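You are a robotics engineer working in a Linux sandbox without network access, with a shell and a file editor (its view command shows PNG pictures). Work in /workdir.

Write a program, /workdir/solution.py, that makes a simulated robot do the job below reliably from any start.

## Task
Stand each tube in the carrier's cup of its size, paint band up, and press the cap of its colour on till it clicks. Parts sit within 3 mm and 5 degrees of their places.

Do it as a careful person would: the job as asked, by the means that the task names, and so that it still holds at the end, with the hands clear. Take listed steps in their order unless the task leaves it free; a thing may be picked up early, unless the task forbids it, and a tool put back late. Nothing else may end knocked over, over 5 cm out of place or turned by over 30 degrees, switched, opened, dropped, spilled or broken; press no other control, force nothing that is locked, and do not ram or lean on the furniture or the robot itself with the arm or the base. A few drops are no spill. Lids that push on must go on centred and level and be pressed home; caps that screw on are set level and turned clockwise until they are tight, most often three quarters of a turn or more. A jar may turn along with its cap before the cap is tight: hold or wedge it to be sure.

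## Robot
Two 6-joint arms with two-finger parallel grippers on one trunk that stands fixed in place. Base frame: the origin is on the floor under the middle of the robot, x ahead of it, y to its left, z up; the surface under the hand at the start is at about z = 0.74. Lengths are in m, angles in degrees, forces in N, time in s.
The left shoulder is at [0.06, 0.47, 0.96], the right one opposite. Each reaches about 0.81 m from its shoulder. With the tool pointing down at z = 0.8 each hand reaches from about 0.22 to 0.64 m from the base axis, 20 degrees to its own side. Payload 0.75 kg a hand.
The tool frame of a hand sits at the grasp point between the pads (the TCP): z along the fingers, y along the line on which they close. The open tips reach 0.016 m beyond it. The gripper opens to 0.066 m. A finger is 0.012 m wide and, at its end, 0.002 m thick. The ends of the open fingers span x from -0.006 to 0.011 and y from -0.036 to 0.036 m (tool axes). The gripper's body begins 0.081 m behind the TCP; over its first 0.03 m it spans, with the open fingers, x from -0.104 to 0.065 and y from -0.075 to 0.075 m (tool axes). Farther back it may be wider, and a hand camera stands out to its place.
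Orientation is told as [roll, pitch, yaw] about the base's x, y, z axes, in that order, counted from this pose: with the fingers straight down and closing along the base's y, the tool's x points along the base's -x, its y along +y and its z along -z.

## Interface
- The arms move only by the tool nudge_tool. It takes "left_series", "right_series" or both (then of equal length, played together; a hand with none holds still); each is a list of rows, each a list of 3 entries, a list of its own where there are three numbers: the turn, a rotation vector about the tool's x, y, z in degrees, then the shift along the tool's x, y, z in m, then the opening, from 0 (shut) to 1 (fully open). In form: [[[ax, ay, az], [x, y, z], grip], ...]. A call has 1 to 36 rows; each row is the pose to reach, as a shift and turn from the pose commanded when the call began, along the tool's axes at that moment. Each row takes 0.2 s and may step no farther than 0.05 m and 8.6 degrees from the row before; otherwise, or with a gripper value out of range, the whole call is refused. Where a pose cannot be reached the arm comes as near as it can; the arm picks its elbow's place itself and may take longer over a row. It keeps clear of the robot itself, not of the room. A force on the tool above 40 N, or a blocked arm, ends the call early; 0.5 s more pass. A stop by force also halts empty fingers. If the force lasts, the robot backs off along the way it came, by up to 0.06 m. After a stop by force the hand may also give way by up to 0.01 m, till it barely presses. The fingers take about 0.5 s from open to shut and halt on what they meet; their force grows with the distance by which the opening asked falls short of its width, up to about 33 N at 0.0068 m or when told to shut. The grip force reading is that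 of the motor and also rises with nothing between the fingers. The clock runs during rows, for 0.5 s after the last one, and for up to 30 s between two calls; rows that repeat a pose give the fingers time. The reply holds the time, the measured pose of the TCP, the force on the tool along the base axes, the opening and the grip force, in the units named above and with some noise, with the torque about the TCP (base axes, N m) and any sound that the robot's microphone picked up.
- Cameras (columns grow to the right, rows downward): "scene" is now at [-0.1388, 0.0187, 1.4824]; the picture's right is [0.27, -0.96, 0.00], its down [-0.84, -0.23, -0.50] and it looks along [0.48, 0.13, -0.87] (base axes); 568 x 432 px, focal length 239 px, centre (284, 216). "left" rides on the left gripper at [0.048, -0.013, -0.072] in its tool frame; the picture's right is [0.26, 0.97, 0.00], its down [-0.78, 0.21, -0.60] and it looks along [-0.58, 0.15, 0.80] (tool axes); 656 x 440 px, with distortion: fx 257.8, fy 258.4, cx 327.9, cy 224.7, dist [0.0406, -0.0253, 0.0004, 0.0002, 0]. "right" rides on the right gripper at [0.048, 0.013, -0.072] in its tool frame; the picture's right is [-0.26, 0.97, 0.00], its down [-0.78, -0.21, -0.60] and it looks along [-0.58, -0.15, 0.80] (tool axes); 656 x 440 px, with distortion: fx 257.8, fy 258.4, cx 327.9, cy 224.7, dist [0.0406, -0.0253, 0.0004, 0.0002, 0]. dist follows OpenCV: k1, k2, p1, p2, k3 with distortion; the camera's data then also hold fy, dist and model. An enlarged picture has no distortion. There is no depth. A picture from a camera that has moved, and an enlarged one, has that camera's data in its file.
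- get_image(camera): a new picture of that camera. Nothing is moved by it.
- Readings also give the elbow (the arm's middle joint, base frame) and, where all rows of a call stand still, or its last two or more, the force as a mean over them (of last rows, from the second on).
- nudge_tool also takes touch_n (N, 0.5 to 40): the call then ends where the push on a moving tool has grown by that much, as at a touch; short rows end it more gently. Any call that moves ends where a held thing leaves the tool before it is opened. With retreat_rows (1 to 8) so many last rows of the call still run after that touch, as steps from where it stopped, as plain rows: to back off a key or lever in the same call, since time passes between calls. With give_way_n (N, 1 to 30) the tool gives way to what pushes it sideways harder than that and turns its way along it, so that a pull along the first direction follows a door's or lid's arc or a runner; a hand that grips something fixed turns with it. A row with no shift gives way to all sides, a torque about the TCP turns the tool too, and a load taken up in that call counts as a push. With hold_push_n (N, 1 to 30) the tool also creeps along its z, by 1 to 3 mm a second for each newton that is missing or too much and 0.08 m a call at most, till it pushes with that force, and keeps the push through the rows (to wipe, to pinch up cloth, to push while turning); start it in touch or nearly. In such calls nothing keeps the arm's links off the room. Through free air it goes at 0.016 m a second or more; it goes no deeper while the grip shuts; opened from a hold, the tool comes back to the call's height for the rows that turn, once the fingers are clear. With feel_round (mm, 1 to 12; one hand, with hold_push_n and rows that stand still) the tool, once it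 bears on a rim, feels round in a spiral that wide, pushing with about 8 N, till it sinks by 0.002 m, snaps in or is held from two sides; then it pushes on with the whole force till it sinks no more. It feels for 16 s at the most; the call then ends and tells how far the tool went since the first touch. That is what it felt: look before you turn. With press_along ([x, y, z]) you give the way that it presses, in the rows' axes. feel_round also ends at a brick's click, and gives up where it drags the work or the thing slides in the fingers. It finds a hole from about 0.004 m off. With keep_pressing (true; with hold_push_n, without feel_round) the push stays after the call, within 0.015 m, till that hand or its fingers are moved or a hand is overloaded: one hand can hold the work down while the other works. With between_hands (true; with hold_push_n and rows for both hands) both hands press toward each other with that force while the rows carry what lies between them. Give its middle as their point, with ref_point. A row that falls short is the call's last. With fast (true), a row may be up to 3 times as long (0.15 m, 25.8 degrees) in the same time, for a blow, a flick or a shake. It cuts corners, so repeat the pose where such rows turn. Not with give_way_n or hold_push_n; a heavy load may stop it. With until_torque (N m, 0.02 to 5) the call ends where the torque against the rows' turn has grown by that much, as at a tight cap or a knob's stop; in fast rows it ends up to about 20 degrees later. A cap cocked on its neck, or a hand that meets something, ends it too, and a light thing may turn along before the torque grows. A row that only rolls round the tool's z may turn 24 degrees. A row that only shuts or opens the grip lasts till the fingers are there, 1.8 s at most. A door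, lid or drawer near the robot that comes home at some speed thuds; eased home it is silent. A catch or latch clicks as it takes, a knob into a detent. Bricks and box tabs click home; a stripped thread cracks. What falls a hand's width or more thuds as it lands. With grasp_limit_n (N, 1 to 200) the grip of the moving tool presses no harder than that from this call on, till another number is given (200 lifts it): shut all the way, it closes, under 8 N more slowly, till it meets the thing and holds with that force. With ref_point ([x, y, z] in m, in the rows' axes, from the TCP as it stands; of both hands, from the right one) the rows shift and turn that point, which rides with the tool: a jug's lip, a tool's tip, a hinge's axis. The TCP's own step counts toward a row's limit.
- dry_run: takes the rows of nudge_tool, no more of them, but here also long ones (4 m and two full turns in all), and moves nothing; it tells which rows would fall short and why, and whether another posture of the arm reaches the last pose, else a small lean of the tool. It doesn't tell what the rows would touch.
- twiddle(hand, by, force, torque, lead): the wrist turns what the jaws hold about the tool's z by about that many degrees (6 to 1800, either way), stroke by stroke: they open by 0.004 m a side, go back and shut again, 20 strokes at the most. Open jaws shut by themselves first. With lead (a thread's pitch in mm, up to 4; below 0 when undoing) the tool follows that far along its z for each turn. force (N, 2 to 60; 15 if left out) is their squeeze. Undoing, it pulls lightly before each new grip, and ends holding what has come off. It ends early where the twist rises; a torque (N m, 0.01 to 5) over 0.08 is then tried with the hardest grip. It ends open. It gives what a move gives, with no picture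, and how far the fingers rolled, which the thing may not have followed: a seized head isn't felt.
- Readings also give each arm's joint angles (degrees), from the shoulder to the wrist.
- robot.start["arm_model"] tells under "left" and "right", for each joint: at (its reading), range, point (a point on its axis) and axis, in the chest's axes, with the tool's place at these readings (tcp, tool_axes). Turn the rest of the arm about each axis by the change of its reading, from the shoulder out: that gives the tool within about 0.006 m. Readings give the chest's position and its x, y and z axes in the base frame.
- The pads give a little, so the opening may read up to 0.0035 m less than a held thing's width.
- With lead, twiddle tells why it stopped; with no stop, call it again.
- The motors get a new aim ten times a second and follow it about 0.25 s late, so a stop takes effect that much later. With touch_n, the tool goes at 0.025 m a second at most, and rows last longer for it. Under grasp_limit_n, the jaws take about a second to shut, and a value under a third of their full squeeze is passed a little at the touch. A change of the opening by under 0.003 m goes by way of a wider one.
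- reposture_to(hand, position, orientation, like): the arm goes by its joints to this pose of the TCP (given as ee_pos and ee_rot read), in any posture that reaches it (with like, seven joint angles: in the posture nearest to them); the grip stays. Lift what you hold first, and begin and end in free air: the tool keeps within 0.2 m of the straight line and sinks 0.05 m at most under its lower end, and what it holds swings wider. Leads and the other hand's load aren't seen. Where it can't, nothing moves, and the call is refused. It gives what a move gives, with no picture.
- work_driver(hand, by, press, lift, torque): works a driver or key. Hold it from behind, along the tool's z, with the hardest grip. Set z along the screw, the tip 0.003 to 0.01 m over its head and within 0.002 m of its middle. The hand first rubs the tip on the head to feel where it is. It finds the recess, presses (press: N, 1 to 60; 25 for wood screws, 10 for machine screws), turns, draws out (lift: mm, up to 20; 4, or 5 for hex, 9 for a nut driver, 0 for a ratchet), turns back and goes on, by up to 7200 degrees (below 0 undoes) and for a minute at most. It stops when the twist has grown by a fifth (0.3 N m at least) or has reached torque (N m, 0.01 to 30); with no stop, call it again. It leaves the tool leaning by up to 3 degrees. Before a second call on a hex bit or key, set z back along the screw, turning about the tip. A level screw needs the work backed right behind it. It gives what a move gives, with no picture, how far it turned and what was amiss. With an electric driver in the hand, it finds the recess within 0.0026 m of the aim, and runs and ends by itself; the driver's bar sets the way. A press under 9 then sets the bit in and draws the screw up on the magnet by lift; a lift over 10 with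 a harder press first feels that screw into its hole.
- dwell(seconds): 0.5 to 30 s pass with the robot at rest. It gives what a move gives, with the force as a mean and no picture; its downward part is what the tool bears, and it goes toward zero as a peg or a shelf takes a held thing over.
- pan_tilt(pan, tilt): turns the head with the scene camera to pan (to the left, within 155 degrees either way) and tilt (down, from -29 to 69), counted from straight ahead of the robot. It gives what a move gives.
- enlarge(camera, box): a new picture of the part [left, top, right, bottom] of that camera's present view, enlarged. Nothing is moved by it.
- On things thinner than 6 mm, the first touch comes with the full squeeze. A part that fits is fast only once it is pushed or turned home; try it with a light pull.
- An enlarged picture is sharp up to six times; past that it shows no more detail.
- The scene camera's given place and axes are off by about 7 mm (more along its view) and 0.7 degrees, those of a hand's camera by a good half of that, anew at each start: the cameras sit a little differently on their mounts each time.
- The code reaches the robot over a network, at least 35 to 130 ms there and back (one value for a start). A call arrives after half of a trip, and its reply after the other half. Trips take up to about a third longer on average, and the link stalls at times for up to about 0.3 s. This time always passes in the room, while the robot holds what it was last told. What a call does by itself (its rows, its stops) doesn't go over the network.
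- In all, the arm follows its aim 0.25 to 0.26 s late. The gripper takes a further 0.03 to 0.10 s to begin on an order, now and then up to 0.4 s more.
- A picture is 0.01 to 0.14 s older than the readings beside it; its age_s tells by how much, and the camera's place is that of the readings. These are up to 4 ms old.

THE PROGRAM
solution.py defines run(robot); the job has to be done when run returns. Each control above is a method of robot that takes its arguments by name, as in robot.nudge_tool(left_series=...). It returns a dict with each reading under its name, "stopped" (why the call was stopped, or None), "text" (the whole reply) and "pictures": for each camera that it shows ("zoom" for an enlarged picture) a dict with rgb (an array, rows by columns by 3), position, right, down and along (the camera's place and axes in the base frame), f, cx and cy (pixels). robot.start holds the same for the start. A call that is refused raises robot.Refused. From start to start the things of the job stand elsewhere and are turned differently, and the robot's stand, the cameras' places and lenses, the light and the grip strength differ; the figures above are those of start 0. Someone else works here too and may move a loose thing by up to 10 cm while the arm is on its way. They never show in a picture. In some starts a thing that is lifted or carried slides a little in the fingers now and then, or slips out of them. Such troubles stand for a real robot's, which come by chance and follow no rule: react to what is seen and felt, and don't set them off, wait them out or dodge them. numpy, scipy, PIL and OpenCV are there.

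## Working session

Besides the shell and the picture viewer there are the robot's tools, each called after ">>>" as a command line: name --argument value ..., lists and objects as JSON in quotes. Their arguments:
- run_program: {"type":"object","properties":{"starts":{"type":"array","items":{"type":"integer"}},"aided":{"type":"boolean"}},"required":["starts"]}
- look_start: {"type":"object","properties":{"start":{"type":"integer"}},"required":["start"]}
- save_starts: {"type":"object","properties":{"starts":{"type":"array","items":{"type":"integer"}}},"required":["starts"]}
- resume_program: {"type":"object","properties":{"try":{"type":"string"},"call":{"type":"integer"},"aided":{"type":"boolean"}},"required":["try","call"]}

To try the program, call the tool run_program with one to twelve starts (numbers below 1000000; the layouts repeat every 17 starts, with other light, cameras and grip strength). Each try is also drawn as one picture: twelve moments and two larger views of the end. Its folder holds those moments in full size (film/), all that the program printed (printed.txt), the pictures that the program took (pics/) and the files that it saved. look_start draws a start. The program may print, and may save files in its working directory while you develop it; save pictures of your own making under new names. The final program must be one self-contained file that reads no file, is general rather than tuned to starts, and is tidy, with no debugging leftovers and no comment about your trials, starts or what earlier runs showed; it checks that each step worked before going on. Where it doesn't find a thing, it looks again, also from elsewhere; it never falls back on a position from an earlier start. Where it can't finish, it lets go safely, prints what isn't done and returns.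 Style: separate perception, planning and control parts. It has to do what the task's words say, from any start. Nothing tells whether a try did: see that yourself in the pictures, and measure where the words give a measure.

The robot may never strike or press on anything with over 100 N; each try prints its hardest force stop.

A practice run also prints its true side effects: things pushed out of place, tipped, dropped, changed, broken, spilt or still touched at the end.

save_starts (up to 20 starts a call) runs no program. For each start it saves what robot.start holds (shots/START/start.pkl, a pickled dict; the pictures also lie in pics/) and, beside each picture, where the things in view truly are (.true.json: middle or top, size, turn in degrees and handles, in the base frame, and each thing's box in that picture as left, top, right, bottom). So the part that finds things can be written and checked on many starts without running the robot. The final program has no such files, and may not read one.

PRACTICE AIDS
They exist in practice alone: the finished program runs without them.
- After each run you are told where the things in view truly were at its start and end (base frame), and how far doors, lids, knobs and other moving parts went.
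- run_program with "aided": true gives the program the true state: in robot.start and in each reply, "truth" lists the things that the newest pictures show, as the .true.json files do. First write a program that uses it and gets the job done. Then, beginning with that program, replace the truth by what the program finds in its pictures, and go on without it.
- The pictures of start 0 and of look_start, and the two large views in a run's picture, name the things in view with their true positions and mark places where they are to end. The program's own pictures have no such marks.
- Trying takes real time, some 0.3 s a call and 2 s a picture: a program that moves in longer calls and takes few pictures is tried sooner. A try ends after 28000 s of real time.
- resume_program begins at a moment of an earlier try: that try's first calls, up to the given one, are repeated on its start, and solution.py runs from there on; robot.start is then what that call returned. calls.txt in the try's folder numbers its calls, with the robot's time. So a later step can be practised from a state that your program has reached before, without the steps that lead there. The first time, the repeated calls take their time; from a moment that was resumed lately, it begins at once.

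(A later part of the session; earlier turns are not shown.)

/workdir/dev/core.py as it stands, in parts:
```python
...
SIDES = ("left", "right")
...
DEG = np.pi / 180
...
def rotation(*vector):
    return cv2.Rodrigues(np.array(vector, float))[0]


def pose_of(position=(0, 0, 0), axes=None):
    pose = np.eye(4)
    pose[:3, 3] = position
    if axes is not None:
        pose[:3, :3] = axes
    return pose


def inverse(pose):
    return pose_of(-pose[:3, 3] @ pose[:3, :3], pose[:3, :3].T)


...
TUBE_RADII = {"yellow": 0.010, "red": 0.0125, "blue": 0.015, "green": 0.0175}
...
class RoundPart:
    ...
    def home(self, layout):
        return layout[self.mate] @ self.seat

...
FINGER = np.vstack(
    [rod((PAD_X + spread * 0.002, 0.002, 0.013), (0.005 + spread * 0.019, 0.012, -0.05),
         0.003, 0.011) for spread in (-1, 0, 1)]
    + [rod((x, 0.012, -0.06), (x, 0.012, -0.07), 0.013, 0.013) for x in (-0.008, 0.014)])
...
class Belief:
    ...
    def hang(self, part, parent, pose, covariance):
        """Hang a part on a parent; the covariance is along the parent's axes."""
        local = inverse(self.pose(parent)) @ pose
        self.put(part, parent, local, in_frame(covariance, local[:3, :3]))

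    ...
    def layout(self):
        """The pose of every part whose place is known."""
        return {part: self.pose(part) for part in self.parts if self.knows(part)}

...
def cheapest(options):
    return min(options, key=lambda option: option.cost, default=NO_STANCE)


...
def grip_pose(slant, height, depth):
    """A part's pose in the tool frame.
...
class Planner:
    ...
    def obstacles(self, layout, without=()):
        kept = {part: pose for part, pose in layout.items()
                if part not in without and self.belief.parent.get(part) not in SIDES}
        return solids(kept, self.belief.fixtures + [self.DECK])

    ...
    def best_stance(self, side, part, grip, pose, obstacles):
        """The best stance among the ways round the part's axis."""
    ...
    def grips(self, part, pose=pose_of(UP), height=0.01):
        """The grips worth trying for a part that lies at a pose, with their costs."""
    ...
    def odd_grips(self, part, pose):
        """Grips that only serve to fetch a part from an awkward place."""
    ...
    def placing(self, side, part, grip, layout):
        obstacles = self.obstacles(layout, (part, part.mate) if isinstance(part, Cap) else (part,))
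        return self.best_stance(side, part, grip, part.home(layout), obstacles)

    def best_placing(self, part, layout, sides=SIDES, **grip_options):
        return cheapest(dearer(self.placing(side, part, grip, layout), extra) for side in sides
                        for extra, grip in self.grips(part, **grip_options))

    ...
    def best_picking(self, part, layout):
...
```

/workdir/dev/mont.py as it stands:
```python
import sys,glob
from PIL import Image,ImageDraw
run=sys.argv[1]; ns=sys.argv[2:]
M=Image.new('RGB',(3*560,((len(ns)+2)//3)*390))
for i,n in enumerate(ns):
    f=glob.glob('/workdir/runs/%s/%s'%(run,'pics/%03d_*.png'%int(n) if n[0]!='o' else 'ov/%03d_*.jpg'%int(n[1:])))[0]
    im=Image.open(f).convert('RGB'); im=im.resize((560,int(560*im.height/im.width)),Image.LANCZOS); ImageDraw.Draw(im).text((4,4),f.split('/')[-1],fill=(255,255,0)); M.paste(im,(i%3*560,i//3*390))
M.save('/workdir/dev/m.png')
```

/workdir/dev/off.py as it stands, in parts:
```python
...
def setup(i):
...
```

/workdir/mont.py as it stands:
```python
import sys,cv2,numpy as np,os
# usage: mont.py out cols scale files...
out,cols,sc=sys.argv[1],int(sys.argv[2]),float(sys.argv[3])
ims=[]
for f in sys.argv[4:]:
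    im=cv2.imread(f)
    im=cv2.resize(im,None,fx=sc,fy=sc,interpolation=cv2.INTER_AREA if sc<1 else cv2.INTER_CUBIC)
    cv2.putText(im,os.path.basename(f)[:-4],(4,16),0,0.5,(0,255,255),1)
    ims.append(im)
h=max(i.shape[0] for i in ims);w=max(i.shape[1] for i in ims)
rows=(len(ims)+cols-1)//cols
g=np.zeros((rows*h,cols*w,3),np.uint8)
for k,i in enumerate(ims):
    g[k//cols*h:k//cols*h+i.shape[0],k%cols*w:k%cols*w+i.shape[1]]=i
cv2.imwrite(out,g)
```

View /workdir/dev/m86.png

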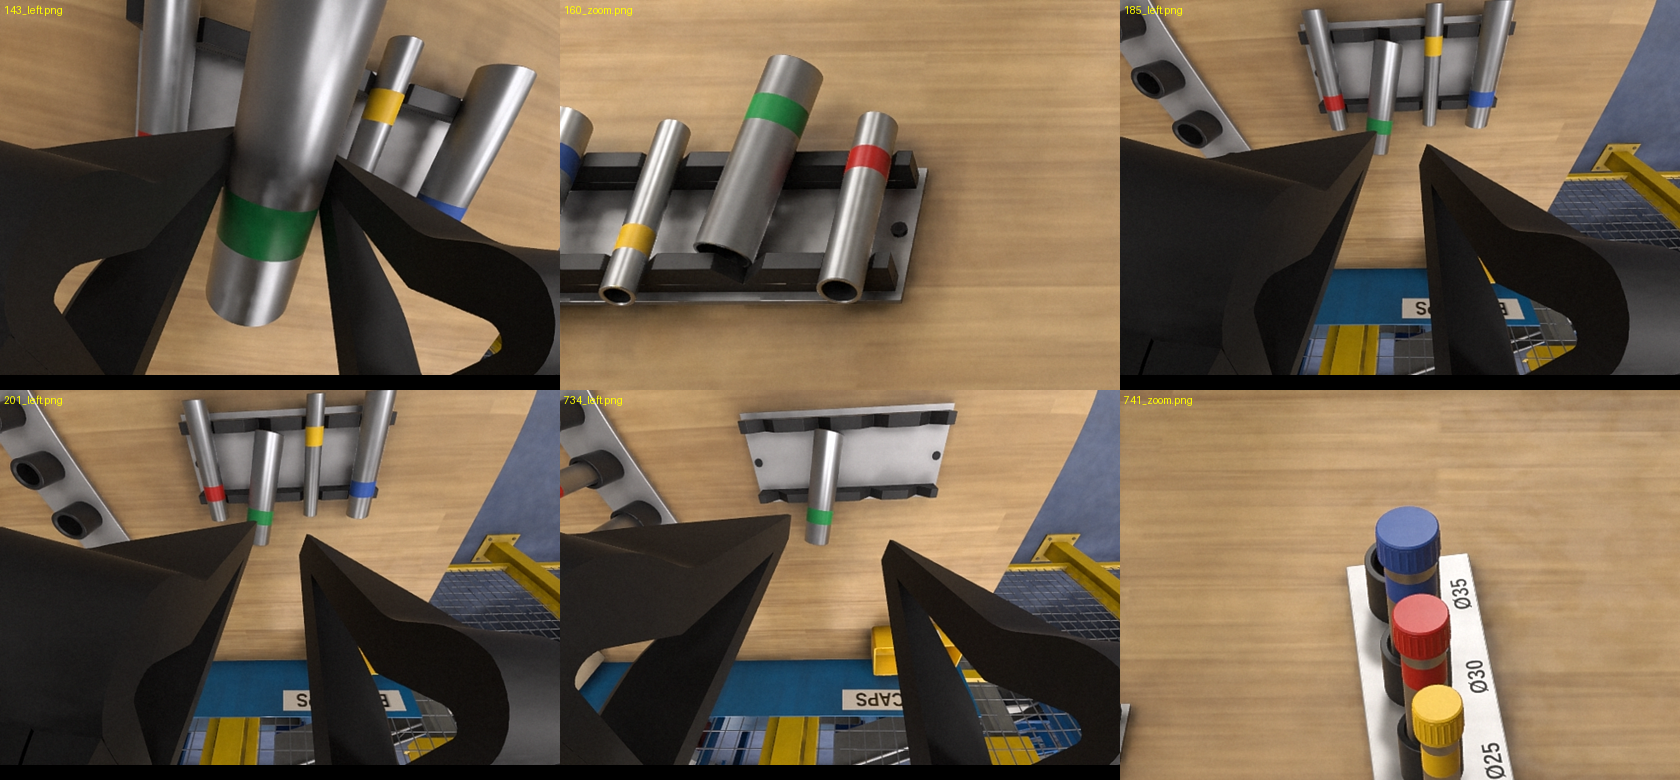

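>>> run_program --starts '[86,87,89]' --aided true

```text
start 86: the program ran to its end; ended at 575 s after 698 calls; force stops 0; side effects: none; picture: runs/032_start86/film.png
truly, at the start (base frame, m): tube carrier middle [0.524, 0.045, 0.763], turned 9.0 degrees; yellow banded tube middle [0.49, 0.392, 0.766], turned -90.0 degrees; red banded tube middle [0.49, 0.264, 0.77], turned -90.0 degrees; blue banded tube middle [0.49, 0.456, 0.773], turned -90.0 degrees; green banded tube middle [0.49, 0.328, 0.777], turned -90.0 degrees; end cap middle [0.513, -0.096, 0.75], turned -36.0 degrees; end cap middle [0.433, -0.069, 0.75], turned -14.0 degrees; end cap middle [0.423, -0.214, 0.75], turned 63.0 degrees; end cap middle [0.39, -0.149, 0.75], turned -85.0 degrees
truly, at the end (base frame, m): tube carrier middle [0.525, 0.045, 0.763], turned 9.0 degrees; yellow banded tube middle [0.42, 0.034, 0.813], turned 33.0 degrees; red banded tube middle [0.484, 0.045, 0.813], turned -132.0 degrees; blue banded tube middle [0.553, 0.055, 0.813], turned -130.0 degrees; green banded tube middle [0.628, 0.067, 0.813], turned -144.0 degrees; end cap middle [0.42, 0.034, 0.871], turned -47.0 degrees; end cap middle [0.484, 0.045, 0.871], turned -7.0 degrees; end cap middle [0.553, 0.055, 0.871], turned 72.0 degrees; end cap middle [0.628, 0.067, 0.871], turned -63.0 degrees
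All tubes stand and all caps clicked.

start 87: the program crashed; ended at 785 s after 803 calls; force stops 0; side effects: none; picture: runs/032_start87/film.png
truly, at the start (base frame, m): tube carrier middle [0.548, 0.013, 0.763], turned -176.0 degrees; yellow banded tube middle [0.34, 0.342, 0.766], turned -90.0 degrees; red banded tube middle [0.34, 0.214, 0.77], turned -90.0 degrees; blue banded tube middle [0.34, 0.406, 0.773], turned -90.0 degrees; green banded tube middle [0.34, 0.278, 0.777], turned -90.0 degrees; end cap middle [0.345, -0.178, 0.75], turned 99.0 degrees; end cap middle [0.342, -0.117, 0.75], turned -44.0 degrees; end cap middle [0.29, -0.419, 0.75], turned 140.0 degrees; end cap middle [0.363, -0.292, 0.75], turned 124.0 degrees
truly, at the end (base frame, m): tube carrier middle [0.548, 0.013, 0.763], turned -176.0 degrees; yellow banded tube middle [0.653, 0.015, 0.813], turned 55.0 degrees; red banded tube middle [0.588, 0.011, 0.813], turned -147.0 degrees; blue banded tube middle [0.518, 0.005, 0.813], turned -135.0 degrees; green banded tube middle [0.443, -0.001, 0.813], turned -135.0 degrees; end cap middle [0.345, -0.178, 0.75], turned 99.0 degrees; end cap middle [0.588, 0.011, 0.871], turned -50.0 degrees; end cap middle [0.518, 0.005, 0.871], turned -65.0 degrees; end cap middle [0.443, -0.001, 0.871], turned -1.0 degrees
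Setback: the yellow cap isn't seen where it was
Setback: the yellow cap isn't seen where it was
Setback: the yellow cap isn't seen where it was
Setback: there is no way to take the yellow cap to its place
Setback: there is no way to take the yellow cap to its place
Setback: there is no way to take the yellow cap to its place
Setback: there is no way to take the yellow cap to its place
Setback: there is no way to take the yellow cap to its place
too many setbacks (practice limit)

start 89: the program ran to its end; ended at 789 s after 917 calls; force stops 0; side effects: none; picture: runs/032_start89/film.png
truly, at the start (base frame, m): tube carrier middle [0.634, -0.173, 0.763], turned 30.0 degrees; yellow banded tube middle [0.44, 0.292, 0.766], turned -90.0 degrees; red banded tube middle [0.44, 0.164, 0.77], turned -90.0 degrees; blue banded tube middle [0.44, 0.356, 0.773], turned -90.0 degrees; green banded tube middle [0.44, 0.228, 0.777], turned -90.0 degrees; end cap middle [0.685, -0.387, 0.75], turned -52.0 degrees; end cap middle [0.305, -0.207, 0.75], turned 16.0 degrees; end cap middle [0.503, -0.446, 0.75], turned 113.0 degrees; end cap middle [0.366, -0.061, 0.75], turned -9.0 degrees
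truly, at the end (base frame, m): tube carrier middle [0.634, -0.172, 0.763], turned 30.0 degrees; yellow banded tube middle [0.539, -0.219, 0.813], turned -50.0 degrees; red banded tube middle [0.596, -0.187, 0.813], turned 135.0 degrees; blue banded tube middle [0.656, -0.153, 0.813], turned 163.0 degrees; green banded tube middle [0.722, -0.115, 0.813], turned 32.0 degrees; end cap middle [0.539, -0.219, 0.871], turned -31.0 degrees; end cap middle [0.596, -0.187, 0.871], turned -154.0 degrees; end cap middle [0.656, -0.153, 0.871], turned -97.0 degrees; end cap middle [0.722, -0.115, 0.871], turned -27.0 degrees
Setback: the right arm was stopped: stopped (right hand): the held thing left the tool; the commanded pose is now the measured one
All tubes stand and all caps clicked.
```

```bash
cd /workdir/dev; cat > t37.py <<'E'
"""placing cost of each part with all the others finished"""
from off import *
import sys
for i in map(int,sys.argv[1:]):
    b,pl=setup(i); L=b.layout()
    for c in TUBE_RADII:
        for p in (pl.tubes[c],pl.caps[c]): L[p]=p.home(L)
    out=[]
    for c in TUBE_RADII:
        t,cap=pl.tubes[c],pl.caps[c]; Lt={k:v for k,v in L.items() if k is not cap}
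        a=pl.best_placing(t,Lt).cost; a2=pl.best_placing(t,Lt,height=0.034).cost
        a3=cheapest(pl.placing(s,t,grip_pose(sl*DEG,h,0.002),Lt) for s in SIDES for sl in (35,42,50,58) for h in (0.01,0.03,0.05))
        d=pl.best_placing(cap,L).cost
        d2=cheapest(pl.placing(s,cap,grip_pose(sl*DEG,0.002,0.009),L) for s in SIDES for sl in (35,44,52,60,66,72,80))
        out.append('%s(%.2f %.2f) T %.1f/%.1f/%.1f C %.1f/%.1f'%(c[0],*L[t][:2,3],a,a2,a3.cost,d,d2.cost))
    print(i,' | '.join(out),flush=True)
E
export OMP_NUM_THREADS=1 OPENBLAS_NUM_THREADS=1; python3 t37.py 0 1 2 3 4 5 6 7 8 > /tmp/a.txt & python3 t37.py 9 10 11 12 13 14 15 16 > /tmp/b.txt; wait; cat /tmp/a.txt /tmp/b.txt; python3 - <<'E'
from off import *
b,pl=setup(0); c=b.chains['left']; print(c.upper,c.fore,c.hand,c.crank/DEG,c.low/DEG,c.high/DEG,c.shoulder)
E
```

```text
0 y(0.40 0.17) T 0.0/0.1/0.1 C 0.2/0.0 | r(0.40 0.10) T 0.8/0.7/0.8 C 0.3/0.3 | b(0.40 0.03) T 0.8/0.8/0.8 C 0.2/0.2 | g(0.39 -0.05) T 0.1/0.1/0.3 C 0.0/0.1
1 y(0.42 0.03) T 0.0/0.1/0.0 C 0.0/0.0 | r(0.48 0.04) T 0.7/0.7/0.7 C 0.3/0.4 | b(0.55 0.06) T 0.8/0.8/0.9 C 1.1/0.8 | g(0.63 0.07) T 2.1/1.7/1.8 C 2.7/1.3
2 y(0.65 0.01) T inf/inf/inf C inf/4.6 | r(0.59 0.01) T 2.3/1.8/2.0 C 2.8/1.3 | b(0.52 0.00) T 0.8/0.8/0.9 C 1.5/0.8 | g(0.44 -0.00) T 0.0/0.1/0.0 C 0.0/0.0
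3 y(0.64 -0.01) T inf/inf/inf C inf/5.2 | r(0.57 -0.02) T 2.5/1.9/2.0 C 2.6/1.4 | b(0.50 -0.02) T 0.8/0.8/0.9 C 0.6/0.5 | g(0.43 -0.02) T 0.0/0.0/0.0 C 0.0/0.0
4 y(0.54 -0.22) T 0.0/0.0/0.2 C 0.0/0.0 | r(0.60 -0.19) T 3.8/3.2/0.8 C 0.0/0.0 | b(0.66 -0.15) T inf/inf/2.1 C 0.7/0.6 | g(0.72 -0.11) T inf/inf/inf C 5.3/5.1
5 y(0.41 0.08) T 0.0/0.0/0.3 C 0.0/0.0 | r(0.47 0.05) T 0.4/0.5/0.6 C 0.1/0.1 | b(0.53 0.01) T 0.5/0.6/0.8 C 0.6/0.3 | g(0.60 -0.03) T 0.6/0.6/0.8 C 1.5/0.5
6 y(0.33 0.13) T 0.0/0.0/0.1 C 0.2/0.0 | r(0.38 0.09) T 0.4/0.4/0.6 C 0.1/0.3 | b(0.44 0.05) T 0.3/0.3/0.6 C 0.0/0.2 | g(0.50 0.01) T 0.4/0.4/0.4 C 0.1/0.1
7 y(0.60 -0.02) T 2.5/2.3/2.4 C 3.1/1.7 | r(0.54 -0.02) T 0.9/0.8/1.0 C 1.6/0.8 | b(0.47 -0.02) T 0.8/0.7/0.8 C 0.3/0.4 | g(0.39 -0.02) T 0.1/0.1/0.1 C 0.0/0.0
8 y(0.66 -0.04) T 3.1/2.3/2.9 C 3.5/1.4 | r(0.60 -0.02) T 1.0/0.8/1.2 C 2.0/0.7 | b(0.54 0.01) T 0.6/0.6/0.8 C 0.9/0.6 | g(0.47 0.04) T 0.1/0.1/0.1 C 0.0/0.0
9 y(0.55 0.07) T 0.1/0.1/0.1 C 0.2/0.1 | r(0.53 0.01) T 0.6/0.6/0.8 C 1.0/0.6 | b(0.50 -0.06) T 0.8/0.8/1.0 C 0.1/0.2 | g(0.48 -0.13) T 0.0/0.0/0.3 C 0.0/0.0
10 y(0.66 0.17) T 0.4/0.4/0.4 C 0.8/0.3 | r(0.62 0.12) T 0.3/0.4/0.6 C 0.7/0.3 | b(0.58 0.06) T 0.4/0.5/0.6 C 0.8/0.3 | g(0.54 -0.00) T 0.1/0.3/0.1 C 0.5/0.0
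11 y(0.75 -0.16) T inf/inf/inf C inf/inf | r(0.68 -0.17) T 6.3/4.8/4.3 C 2.2/1.9 | b(0.61 -0.17) T 1.4/1.5/1.4 C 0.2/0.3 | g(0.54 -0.17) T 0.0/0.0/0.2 C 0.0/0.0
12 y(0.43 -0.06) T 0.0/0.1/0.2 C 0.0/0.0 | r(0.43 0.01) T 0.8/0.8/0.8 C 0.2/0.3 | b(0.42 0.08) T 0.8/0.8/0.8 C 0.2/0.3 | g(0.42 0.16) T 0.0/0.0/0.1 C 0.2/0.0
13 y(0.41 0.03) T 0.0/0.0/0.0 C 0.0/0.0 | r(0.48 0.02) T 0.7/0.7/0.8 C 0.2/0.3 | b(0.55 0.01) T 1.1/0.9/1.1 C 1.3/0.8 | g(0.62 -0.00) T 3.8/3.2/3.4 C 4.1/2.3
14 y(0.56 -0.14) T 0.4/0.4/0.3 C 0.3/0.3 | r(0.52 -0.10) T 0.4/0.3/0.6 C 0.4/0.3 | b(0.47 -0.05) T 0.3/0.2/0.6 C 0.3/0.3 | g(0.41 0.00) T 0.1/0.0/0.1 C 0.0/0.0
15 y(0.63 0.15) T 0.3/0.4/0.4 C 0.7/0.3 | r(0.60 0.09) T 0.3/0.4/0.6 C 0.7/0.3 | b(0.56 0.04) T 0.4/0.5/0.6 C 0.8/0.4 | g(0.52 -0.03) T 0.0/0.1/0.0 C 0.1/0.0
16 y(0.68 -0.18) T 0.7/0.7/0.8 C 1.5/0.6 | r(0.63 -0.14) T 0.6/0.6/0.7 C 1.0/0.6 | b(0.57 -0.10) T 0.5/0.5/0.6 C 0.6/0.5 | g(0.51 -0.05) T 0.1/0.1/0.2 C 0.1/0.0
0.30586778189276487 0.3000052166213114 0.19975147058282203 11.228847222404077 [-175. -104.    2. -175. -105. -175.] [175.  70. 178. 175. 126. 175.] [0.06 0.47 0.96]
```

```bash
cd /workdir/dev; ./fit.sh 032; ls ../runs/031_start89/pics | grep png | sort -n | awk -F_ '$1>395 && $1<700' | tr '\n' ' '
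```

```text
032_start86
  124 green tube: r3(0.3 -0.2 2.7) sd0.31>(0.4 -0.1 -5.6)
  193 green cap: r3(0.2 -0.2 3.6) sd0.20>(-0.0 -0.2 -5.8) {snap}
  263 blue tube: r2(-0.2 0.7 4.3) sd0.15>(-0.5 0.2 -6.3)
  338 blue cap: r7(-0.2 0.5 3.9) sd0.24>(0.1 0.5 -6.6) {snap}
  423 red tube: r2(-0.4 -0.8 4.3) sd0.15>(0.1 -0.8 -1.9)
  501 red cap: r3(-0.2 -0.0 1.2) sd0.21>(0.0 -0.3 -6.3) {snap}
  573 yellow tube: r2(-0.9 0.2 4.0) sd0.18>(-0.5 -0.5 -5.0)
  644 yellow cap: r2(0.1 -0.1 4.3) sd0.24>(-0.0 -0.4 -5.2) {snap}
  end 698 calls 884 s
032_start87
  134 yellow tube: r3(0.6 0.2 3.2) sd0.24>(0.2 0.2 -6.1)
   !! 201 yellow cap the yellow cap isn't seen where it was
   
   !! 235 yellow cap the yellow cap isn't seen where it was
   
   !! 269 yellow cap the yellow cap isn't seen where it was
   
  306 red tube: r2(0.1 0.0 3.4) sd0.16>(-0.3 -0.0 -6.5)
  379 red cap: r3(0.1 0.6 2.5) sd0.23>(-0.0 0.1 -4.7) {snap}
  452 blue tube: r2(-0.4 -0.3 3.4) sd0.16>(-0.3 -0.7 -5.6)
  536 blue cap: r6(0.2 -0.0 3.8) sd0.23>(0.3 0.3 -6.0) {snap}
  621 green tube: r2(0.6 0.4 3.9) sd0.16>(0.1 0.5 -5.9)
  691 green cap: r2(0.1 0.1 4.2) sd0.19>(-0.3 0.2 -6.5) {snap} [inspect]
   !! 747 yellow cap there is no way to take the yellow cap to its place
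    [inspect]
   !! 761 yellow cap there is no way to take the yellow cap to its place
    [inspect]
   !! 775 yellow cap there is no way to take the yellow cap to its place
    [inspect]
   !! 789 yellow cap there is no way to take the yellow cap to its place
    [inspect]
   !! 803 yellow cap there is no way to take the yellow cap to its place
   
  end 803 calls 1150 s
032_start89
 [hand_over]
  159 green tube: {heard 167 thud} {STOP 168 reposture_to stopped (right hand): the held thing left the tool; the commanded pose is now the measured one}
   !! 168 green tube the right arm was stopped: stopped (right hand): the held thing left the tool; the commanded pose i
    [hand_over]
  247 green tube: r3(-0.1 0.1 2.1) sd0.27>(-0.6 0.1 -7.3)
  325 green cap: r3(0.3 0.1 4.0) sd0.22>(-0.1 -0.2 -6.6) {snap} [hand_over]
  427 blue tube: r2(0.2 -0.3 3.1) sd0.31>(-0.5 0.0 -6.7)
  501 blue cap: r4(0.3 0.4 4.0) sd0.25>(0.1 -0.1 -6.0) {snap} [hand_over]
  601 red tube: r2(-0.3 0.7 3.8) sd0.26>(-0.5 -0.1 -6.8)
  677 red cap: r3(-0.1 0.5 3.0) sd0.21>(-0.1 0.6 -5.7) {snap} [hand_over]
  781 yellow tube: r2(0.1 -0.4 3.6) sd0.23>(-0.3 0.2 -6.9)
  853 yellow cap: r5(-0.4 -0.3 2.5) sd0.21>(-0.4 0.3 -5.8) {snap}
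  end 917 calls 1304 s
398_right.png 406_right.png 426_scene.png 427_zoom.png 428_zoom.png 429_zoom.png 430_zoom.png 431_zoom.png 432_zoom.png 433_zoom.png 434_zoom.png 435_zoom.png 436_zoom.png 443_right.png 446_right.png 450_right.png 456_right.png 459_right.png 470_scene.png 471_zoom.png 472_zoom.png 473_zoom.png 474_zoom.png 475_zoom.png 476_zoom.png 477_zoom.png 481_scene.png 482_zoom.png 483_zoom.png 484_zoom.png 485_zoom.png 486_zoom.png 487_zoom.png 488_zoom.png 492_scene.png 493_zoom.png 494_zoom.png 495_zoom.png 496_zoom.png 497_zoom.png 498_zoom.png 499_zoom.png 503_scene.png 504_zoom.png 505_zoom.png 506_zoom.png 507_zoom.png 508_zoom.png 509_zoom.png 510_zoom.png 514_scene.png 515_zoom.png 516_zoom.png 517_zoom.png 518_zoom.png 519_zoom.png 520_zoom.png 521_zoom.png 525_scene.png 526_zoom.png 527_zoom.png 528_zoom.png 529_zoom.png 530_zoom.png 531_zoom.png 532_zoom.png 536_scene.png 537_zoom.png 538_zoom.png 539_zoom.png 540_zoom.png 541_zoom.png 542_zoom.png 543_zoom.png 547_scene.png 548_zoom.png 549_zoom.png 550_zoom.png 551_zoom.png 552_zoom.png 553_zoom.png 554_zoom.png 562_right.png 565_right.png 568_right.png 575_right.png 576_zoom.png 588_left.png 591_left.png 594_left.png 600_left.png 608_left.png 616_right.png 619_right.png 622_right.png 630_right.png 649_scene.png 650_zoom.png 651_zoom.png 652_zoom.png 653_zoom.png 654_zoom.png 655_zoom.png 656_zoom.png 657_zoom.png 658_zoom.png 659_zoom.png 660_zoom.png 667_right.png 670_right.png 673_right.png 679_right.png 692_right.png 693_zoom.png 694_zoom.png 
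```

```bash
cd /workdir/dev; python3 mont.py 031_start89 406 429 443 450 456 459 565 568 575; sed -n 362,428p ../runs/031_start89/calls.txt | awk '{printf "%s:%s ", $1,$4}'; echo; sed -n 503,530p ../runs/031_start89/calls.txt | awk '{printf "%s:%s ", $1,$4}'; echo;  grep -n "MOVED\|STOP\|heard" ../runs/032_start89/out.txt | head; grep -l "left the tool" ../runs/*/out.txt; grep -h -B6 "STOP.*left the tool" ../runs/0[23]*/out.txt | grep "^[0-9]\|STOP" | cut -c1-100
```

```text
362:nudge_tool 363:nudge_tool 364:reposture_to 365:reposture_to 366:dwell 367:get_image 368:reposture_to 369:reposture_to 370:reposture_to 371:reposture_to 372:reposture_to 373:reposture_to 374:reposture_to 375:reposture_to 376:reposture_to 377:nudge_tool 378:nudge_tool 379:reposture_to 380:reposture_to 381:reposture_to 382:reposture_to 383:reposture_to 384:pan_tilt 385:dwell 386:get_image 387:enlarge 388:enlarge 389:enlarge 390:enlarge 391:enlarge 392:enlarge 393:enlarge 394:enlarge 395:enlarge 396:enlarge 397:nudge_tool 398:reposture_to 399:reposture_to 400:reposture_to 401:reposture_to 402:dwell 403:get_image 404:reposture_to 405:dwell 406:get_image 407:reposture_to 408:dwell 409:get_image 410:reposture_to 411:nudge_tool 412:reposture_to 413:reposture_to 414:dwell 415:get_image 416:nudge_tool 417:dwell 418:get_image 419:reposture_to 420:reposture_to 421:reposture_to 422:reposture_to 423:reposture_to 424:reposture_to 425:reposture_to 426:pan_tilt 427:dwell 428:get_image 
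503:pan_tilt 504:dwell 505:get_image 506:enlarge 507:enlarge 508:enlarge 509:enlarge 510:enlarge 511:enlarge 512:enlarge 513:reposture_to 514:reposture_to 515:reposture_to 516:reposture_to 517:reposture_to 518:reposture_to 519:dwell 520:get_image 521:reposture_to 522:dwell 523:get_image 524:reposture_to 525:dwell 526:get_image 527:reposture_to 528:nudge_tool 529:reposture_to 530:reposture_to 
104:   ## heard 167 thud
105:   ## STOP 168 reposture_to stopped (right hand): the held thing left the tool; the commanded pose is now the measured one
243:   ## heard 366 snap
369:   ## heard 545 snap
495:   ## heard 721 snap
625:   ## heard 897 snap
../runs/024_start37/out.txt
../runs/025_start37/out.txt
../runs/026_start40/out.txt
../runs/027_start47/out.txt
../runs/027_start53/out.txt
../runs/028_start45/out.txt
../runs/032_start89/out.txt
1328 [1219s cpu 117] hover right blue cap 
1331 [1221s cpu 117] note blue cap the right hand doesn't hold the blue cap
1331 [1221s cpu 117] take_stock
1331 [1221s cpu 117] back_off left
1331 [1221s cpu 117] back_off right
   ## STOP 1332 nudge_tool stopped in row 1 (right hand): the held thing left the tool; the commande
   ## STOP 708 reposture_to stopped (left hand): the held thing left the tool; the commanded pose is
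288 [235s cpu 42] advance blue tube
288 [235s cpu 42] deliver left blue tube
288 [235s cpu 42] stand blue tube 
288 [235s cpu 42] mate blue tube 
288 [235s cpu 42] take_places blue tube 
   ## STOP 291 reposture_to stopped (left hand): the held thing left the tool; the commanded pose is
122 [152s cpu 22] advance green tube
122 [152s cpu 22] deliver left green tube
122 [152s cpu 22] stand green tube 
122 [152s cpu 22] mate green tube 
122 [152s cpu 22] take_places green tube 
   ## STOP 125 reposture_to stopped (left hand): the held thing left the tool; the commanded pose is
429 [509s cpu 32] advance blue tube
429 [509s cpu 32] deliver left blue tube
429 [510s cpu 32] stand blue tube 
429 [510s cpu 32] mate blue tube 
429 [510s cpu 32] take_places blue tube 
   ## STOP 433 reposture_to stopped (left hand): the held thing left the tool; the commanded pose is
722 [943s cpu 39] advance green tube
722 [943s cpu 39] deliver right green tube
722 [943s cpu 39] stand green tube 
722 [943s cpu 39] mate green tube 
722 [943s cpu 39] take_places green tube 
   ## STOP 723 reposture_to stopped (right hand): the held thing left the tool; the commanded pose i
159 [181s cpu 17] advance green tube
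159 [181s cpu 17] deliver right green tube
159 [181s cpu 17] stand green tube 
159 [181s cpu 17] mate green tube 
159 [181s cpu 17] take_places green tube 
   ## STOP 168 reposture_to stopped (right hand): the held thing left the tool; the commanded pose i
```

View /workdir/dev/m.png

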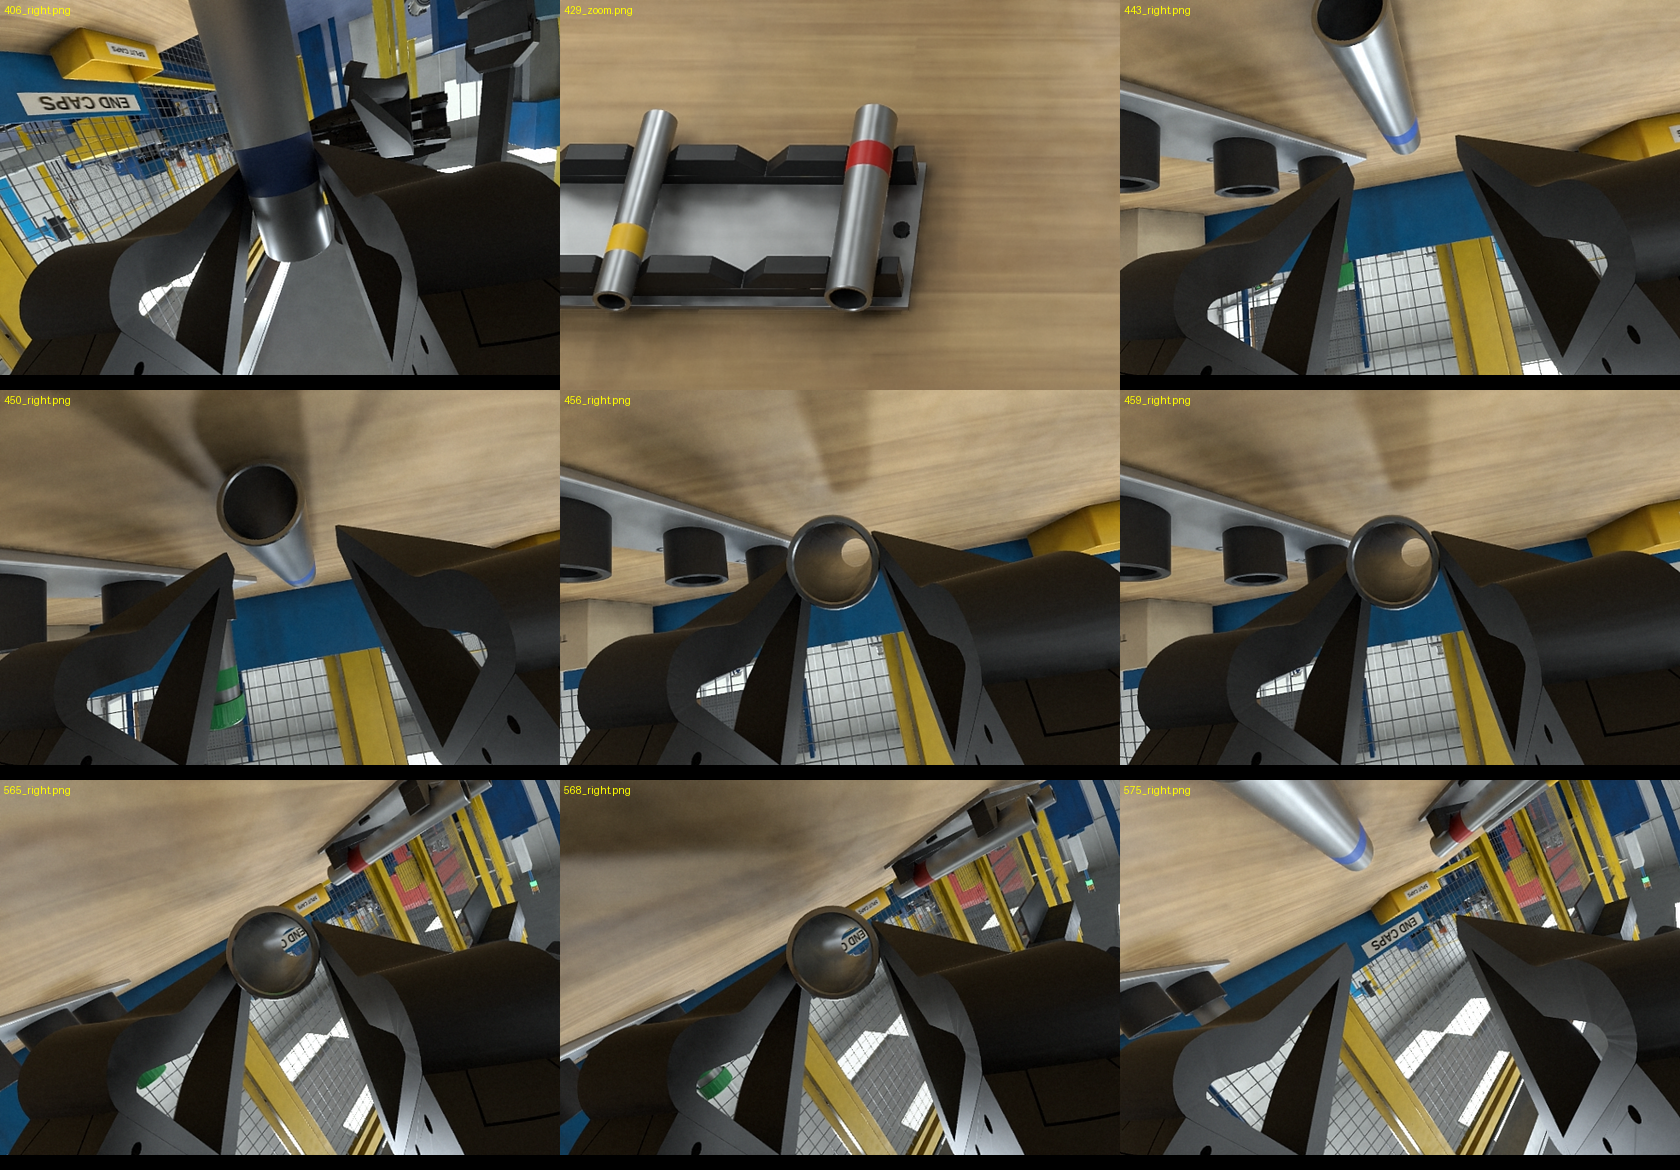

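```bash
cd /workdir/dev; cat > t38.py <<'E'
from off import *
b,pl=setup(1); t=pl.tubes['green']
for tilt in (0,8,14):
  for dz in (0,-0.003):
    pose=pose_of((0.52,0.328,0.776+dz),rotation(0,0,-3*DEG)@rotation(0,np.pi/2+tilt*DEG,0)); b.hang(t,None,pose,np.eye(6)); L=b.layout()
    obst=pl.obstacles(L,(t,)); st=pl.best_picking(t,L); print(tilt,dz,'best',st.cost)
    ok=[(round(inverse(g)[2,3],3),int(np.arctan2(g[0,2],-g[2,2])/DEG),round(s.cost,1)) for e,g in pl.grips(t,pose)+pl.odd_grips(t,pose) for s in [pl.best_stance('left',t,g,pose,obst)] if s.cost<np.inf]
    print('  ',ok)
E
export OMP_NUM_THREADS=1 OPENBLAS_NUM_THREADS=1; python3 t38.py; python3 - <<'E'
from core import *
np.set_printoptions(precision=4,suppress=True)
print(FINGER[:12]); 
E
python3 mont.py 031_start86 133 136 193; 
```

```text
0 0 best inf
   [(np.float64(-0.037), -45, np.float64(4.8)), (np.float64(-0.04), 45, np.float64(4.4)), (np.float64(-0.037), -59, np.float64(1.3)), (np.float64(-0.017), -59, np.float64(1.2)), (np.float64(-0.041), 59, np.float64(2.3)), (np.float64(-0.021), 59, np.float64(2.3)), (np.float64(-0.037), -75, np.float64(1.0)), (np.float64(-0.017), -75, np.float64(0.6)), (np.float64(0.043), -75, np.float64(1.9)), (np.float64(-0.042), 75, np.float64(1.7)), (np.float64(-0.022), 75, np.float64(1.5)), (np.float64(0.038), 75, np.float64(2.6)), (np.float64(-0.038), -90, np.float64(0.6)), (np.float64(-0.018), -90, np.float64(0.6)), (np.float64(0.042), -90, np.float64(0.7)), (np.float64(-0.042), 90, np.float64(0.8)), (np.float64(-0.022), 90, np.float64(0.9)), (np.float64(0.038), 90, np.float64(1.3)), (np.float64(-0.038), -105, np.float64(0.7)), (np.float64(-0.018), -105, np.float64(1.0)), (np.float64(0.042), -105, np.float64(0.8)), (np.float64(-0.043), 105, np.float64(0.8)), (np.float64(-0.023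), 105, np.float64(1.2)), (np.float64(0.037), 105, np.float64(1.0)), (np.float64(-0.039), -119, np.float64(3.3)), (np.float64(-0.019), -119, np.float64(2.4)), (np.float64(0.041), -119, np.float64(2.4)), (np.float64(-0.043), 119, np.float64(3.0)), (np.float64(-0.023), 119, np.float64(2.4)), (np.float64(0.037), 119, np.float64(2.6)), (np.float64(-0.04), -135, np.float64(2.3)), (np.float64(-0.02), -135, np.float64(2.2)), (np.float64(0.04), -135, np.float64(3.8)), (np.float64(-0.043), 135, np.float64(2.0)), (np.float64(-0.023), 135, np.float64(2.2)), (np.float64(0.037), 135, np.float64(3.9)), (np.float64(-0.04), -145, np.float64(2.8)), (np.float64(-0.02), -145, np.float64(2.0))]
0 -0.003 best inf
   [(np.float64(-0.037), -45, np.float64(5.2)), (np.float64(-0.04), 45, np.float64(4.8)), (np.float64(-0.037), -59, np.float64(1.5)), (np.float64(-0.017), -59, np.float64(1.6)), (np.float64(-0.041), 59, np.float64(2.5)), (np.float64(-0.021), 59, np.float64(2.7)), (np.float64(-0.037), -75, np.float64(1.1)), (np.float64(-0.017), -75, np.float64(0.8)), (np.float64(0.043), -75, np.float64(2.0)), (np.float64(-0.042), 75, np.float64(1.9)), (np.float64(-0.022), 75, np.float64(1.8)), (np.float64(0.038), 75, np.float64(2.8)), (np.float64(-0.038), -90, np.float64(0.8)), (np.float64(-0.018), -90, np.float64(0.8)), (np.float64(0.042), -90, np.float64(0.8)), (np.float64(-0.042), 90, np.float64(1.0)), (np.float64(-0.022), 90, np.float64(1.1)), (np.float64(0.038), 90, np.float64(1.4)), (np.float64(-0.038), -105, np.float64(1.0)), (np.float64(-0.018), -105, np.float64(1.1)), (np.float64(0.042), -105, np.float64(0.9)), (np.float64(-0.043), 105, np.float64(1.0)), (np.float64(-0.023), 105, np.float64(1.3)), (np.float64(0.037), 105, np.float64(1.1)), (np.float64(-0.039), -119, np.float64(3.9)), (np.float64(-0.019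), -119, np.float64(2.6)), (np.float64(0.041), -119, np.float64(2.9)), (np.float64(-0.043), 119, np.float64(3.5)), (np.float64(-0.023), 119, np.float64(2.7)), (np.float64(0.037), 119, np.float64(2.9)), (np.float64(-0.04), -135, np.float64(2.9)), (np.float64(-0.02), -135, np.float64(2.4)), (np.float64(0.04), -135, np.float64(4.4)), (np.float64(-0.043), 135, np.float64(2.5)), (np.float64(-0.023), 135, np.float64(2.5)), (np.float64(0.037), 135, np.float64(4.4)), (np.float64(-0.02), -145, np.float64(2.6))]
8 0 best inf
   [(np.float64(-0.037), -59, np.float64(1.5)), (np.float64(-0.017), -59, np.float64(3.7)), (np.float64(-0.041), 59, np.float64(2.2)), (np.float64(-0.021), 59, np.float64(3.4)), (np.float64(-0.037), -75, np.float64(0.7)), (np.float64(-0.017), -75, np.float64(0.5)), (np.float64(0.043), -75, np.float64(6.3)), (np.float64(-0.042), 75, np.float64(1.7)), (np.float64(-0.022), 75, np.float64(1.6)), (np.float64(0.038), 75, np.float64(6.6)), (np.float64(-0.038), -90, np.float64(0.5)), (np.float64(-0.018), -90, np.float64(0.4)), (np.float64(0.042), -90, np.float64(1.3)), (np.float64(-0.042), 90, np.float64(1.0)), (np.float64(-0.022), 90, np.float64(1.1)), (np.float64(0.038), 90, np.float64(2.0)), (np.float64(-0.038), -105, np.float64(0.3)), (np.float64(-0.018), -105, np.float64(0.7)), (np.float64(0.042), -105, np.float64(1.1)), (np.float64(-0.043), 105, np.float64(0.4)), (np.float64(-0.023), 105, np.float64(0.9)), (np.float64(0.037), 105, np.float64(1.2)), (np.float64(-0.039), -119, np.float64(1.1)), (np.float64(-0.019), -119, np.float64(1.5)), (np.float64(0.041), -119, np.float64(1.6)), (np.float64(-0.043), 119, np.float64(1.3)), (np.float64(-0.023), 119, np.float64(1.7)), (np.float64(0.037), 119, np.float64(1.5)), (np.float64(-0.04), -135, np.float64(3.0)), (np.float64(-0.02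), -135, np.float64(2.7)), (np.float64(0.04), -135, np.float64(5.9)), (np.float64(-0.043), 135, np.float64(2.7)), (np.float64(-0.023), 135, np.float64(2.7)), (np.float64(0.037), 135, np.float64(5.5)), (np.float64(-0.04), -145, np.float64(1.3)), (np.float64(-0.02), -145, np.float64(1.6)), (np.float64(-0.043), 145, np.float64(1.2)), (np.float64(-0.023), 145, np.float64(1.7))]
8 -0.003 best inf
   [(np.float64(-0.037), -59, np.float64(1.8)), (np.float64(-0.017), -59, np.float64(4.2)), (np.float64(-0.041), 59, np.float64(2.5)), (np.float64(-0.021), 59, np.float64(4.0)), (np.float64(-0.037), -75, np.float64(0.9)), (np.float64(-0.017), -75, np.float64(0.7)), (np.float64(0.043), -75, np.float64(7.7)), (np.float64(-0.042), 75, np.float64(1.9)), (np.float64(-0.022), 75, np.float64(1.9)), (np.float64(0.038), 75, np.float64(6.9)), (np.float64(-0.038), -90, np.float64(0.6)), (np.float64(-0.018), -90, np.float64(0.6)), (np.float64(0.042), -90, np.float64(1.4)), (np.float64(-0.042), 90, np.float64(1.2)), (np.float64(-0.022), 90, np.float64(1.3)), (np.float64(0.038), 90, np.float64(2.1)), (np.float64(-0.038), -105, np.float64(0.4)), (np.float64(-0.018), -105, np.float64(0.8)), (np.float64(0.042), -105, np.float64(1.4)), (np.float64(-0.043), 105, np.float64(0.6)), (np.float64(-0.023), 105, np.float64(1.0)), (np.float64(0.037), 105, np.float64(1.5)), (np.float64(-0.039), -119, np.float64(1.4)), (np.float64(-0.019), -119, np.float64(1.8)), (np.float64(0.041), -119, np.float64(2.0)), (np.float64(-0.043), 119, np.float64(1.5)), (np.float64(-0.023), 119, np.float64(1.9)), (np.float64(0.037), 119, np.float64(1.9)), (np.float64(-0.04), -135, np.float64(3.5)), (np.float64(-0.02), -135, np.float64(2.9)), (np.float64(-0.043), 135, np.float64(3.2)), (np.float64(-0.023), 135, np.float64(2.8)), (np.float64(0.037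), 135, np.float64(6.1)), (np.float64(-0.04), -145, np.float64(1.7)), (np.float64(-0.02), -145, np.float64(1.9)), (np.float64(-0.043), 145, np.float64(1.5)), (np.float64(-0.023), 145, np.float64(2.0))]
14 0 best inf
   [(np.float64(-0.037), -59, np.float64(3.2)), (np.float64(-0.041), 59, np.float64(2.7)), (np.float64(-0.037), -75, np.float64(0.5)), (np.float64(-0.017), -75, np.float64(0.8)), (np.float64(-0.042), 75, np.float64(1.4)), (np.float64(-0.022), 75, np.float64(1.8)), (np.float64(-0.038), -90, np.float64(0.3)), (np.float64(-0.018), -90, np.float64(0.3)), (np.float64(0.042), -90, np.float64(2.2)), (np.float64(-0.042), 90, np.float64(1.0)), (np.float64(-0.022), 90, np.float64(1.2)), (np.float64(0.038), 90, np.float64(2.9)), (np.float64(-0.038), -105, np.float64(0.2)), (np.float64(-0.018), -105, np.float64(0.5)), (np.float64(0.042), -105, np.float64(1.5)), (np.float64(-0.043), 105, np.float64(0.4)), (np.float64(-0.023), 105, np.float64(0.8)), (np.float64(0.037), 105, np.float64(1.8)), (np.float64(-0.039), -119, np.float64(0.2)), (np.float64(-0.019), -119, np.float64(0.8)), (np.float64(0.041), -119, np.float64(2.0)), (np.float64(-0.043), 119, np.float64(0.4)), (np.float64(-0.023), 119, np.float64(1.0)), (np.float64(0.037), 119, np.float64(1.8)), (np.float64(-0.04), -135, np.float64(2.2)), (np.float64(-0.02), -135, np.float64(2.3)), (np.float64(-0.043), 135, np.float64(2.1)), (np.float64(-0.023), 135, np.float64(2.4)), (np.float64(0.037), 135, np.float64(4.8)), (np.float64(-0.04), -145, np.float64(1.9)), (np.float64(-0.02), -145, np.float64(2.4)), (np.float64(-0.043), 145, np.float64(1.8)), (np.float64(-0.023), 145, np.float64(2.4))]
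14 -0.003 best inf
   [(np.float64(-0.037), -59, np.float64(3.5)), (np.float64(-0.041), 59, np.float64(3.0)), (np.float64(-0.037), -75, np.float64(0.7)), (np.float64(-0.017), -75, np.float64(1.0)), (np.float64(-0.042), 75, np.float64(1.6)), (np.float64(-0.022), 75, np.float64(2.1)), (np.float64(-0.038), -90, np.float64(0.4)), (np.float64(-0.018), -90, np.float64(0.5)), (np.float64(0.042), -90, np.float64(2.3)), (np.float64(-0.042), 90, np.float64(1.2)), (np.float64(-0.022), 90, np.float64(1.4)), (np.float64(0.038), 90, np.float64(3.0)), (np.float64(-0.038), -105, np.float64(0.2)), (np.float64(-0.018), -105, np.float64(0.6)), (np.float64(0.042), -105, np.float64(1.7)), (np.float64(-0.043), 105, np.float64(0.5)), (np.float64(-0.023), 105, np.float64(0.9)), (np.float64(0.037), 105, np.float64(2.0)), (np.float64(-0.039), -119, np.float64(0.3)), (np.float64(-0.019), -119, np.float64(1.0)), (np.float64(0.041), -119, np.float64(2.4)), (np.float64(-0.043), 119, np.float64(0.4)), (np.float64(-0.023), 119, np.float64(1.2)), (np.float64(0.037), 119, np.float64(2.2)), (np.float64(-0.04), -135, np.float64(2.5)), (np.float64(-0.02), -135, np.float64(2.5)), (np.float64(-0.043), 135, np.float64(2.4)), (np.float64(-0.023), 135, np.float64(2.6)), (np.float64(-0.04), -145, np.float64(2.1)), (np.float64(-0.02), -145, np.float64(2.6)), (np.float64(-0.043), 145, np.float64(1.9)), (np.float64(-0.023), 145, np.float64(2.6))]
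[[ 0.0005  0.002   0.013   0.003 ]
 [-0.0009  0.003   0.0067  0.0038]
 [-0.0024  0.004   0.0004  0.0046]
 [-0.0038  0.005  -0.0059  0.0054]
 [-0.0053  0.006  -0.0122  0.0062]
 [-0.0067  0.007  -0.0185  0.007 ]
 [-0.0082  0.008  -0.0248  0.0078]
 [-0.0096  0.009  -0.0311  0.0086]
 [-0.0111  0.01   -0.0374  0.0094]
 [-0.0125  0.011  -0.0437  0.0102]
 [-0.014   0.012  -0.05    0.011 ]
 [ 0.0025  0.002   0.013   0.003 ]]
```

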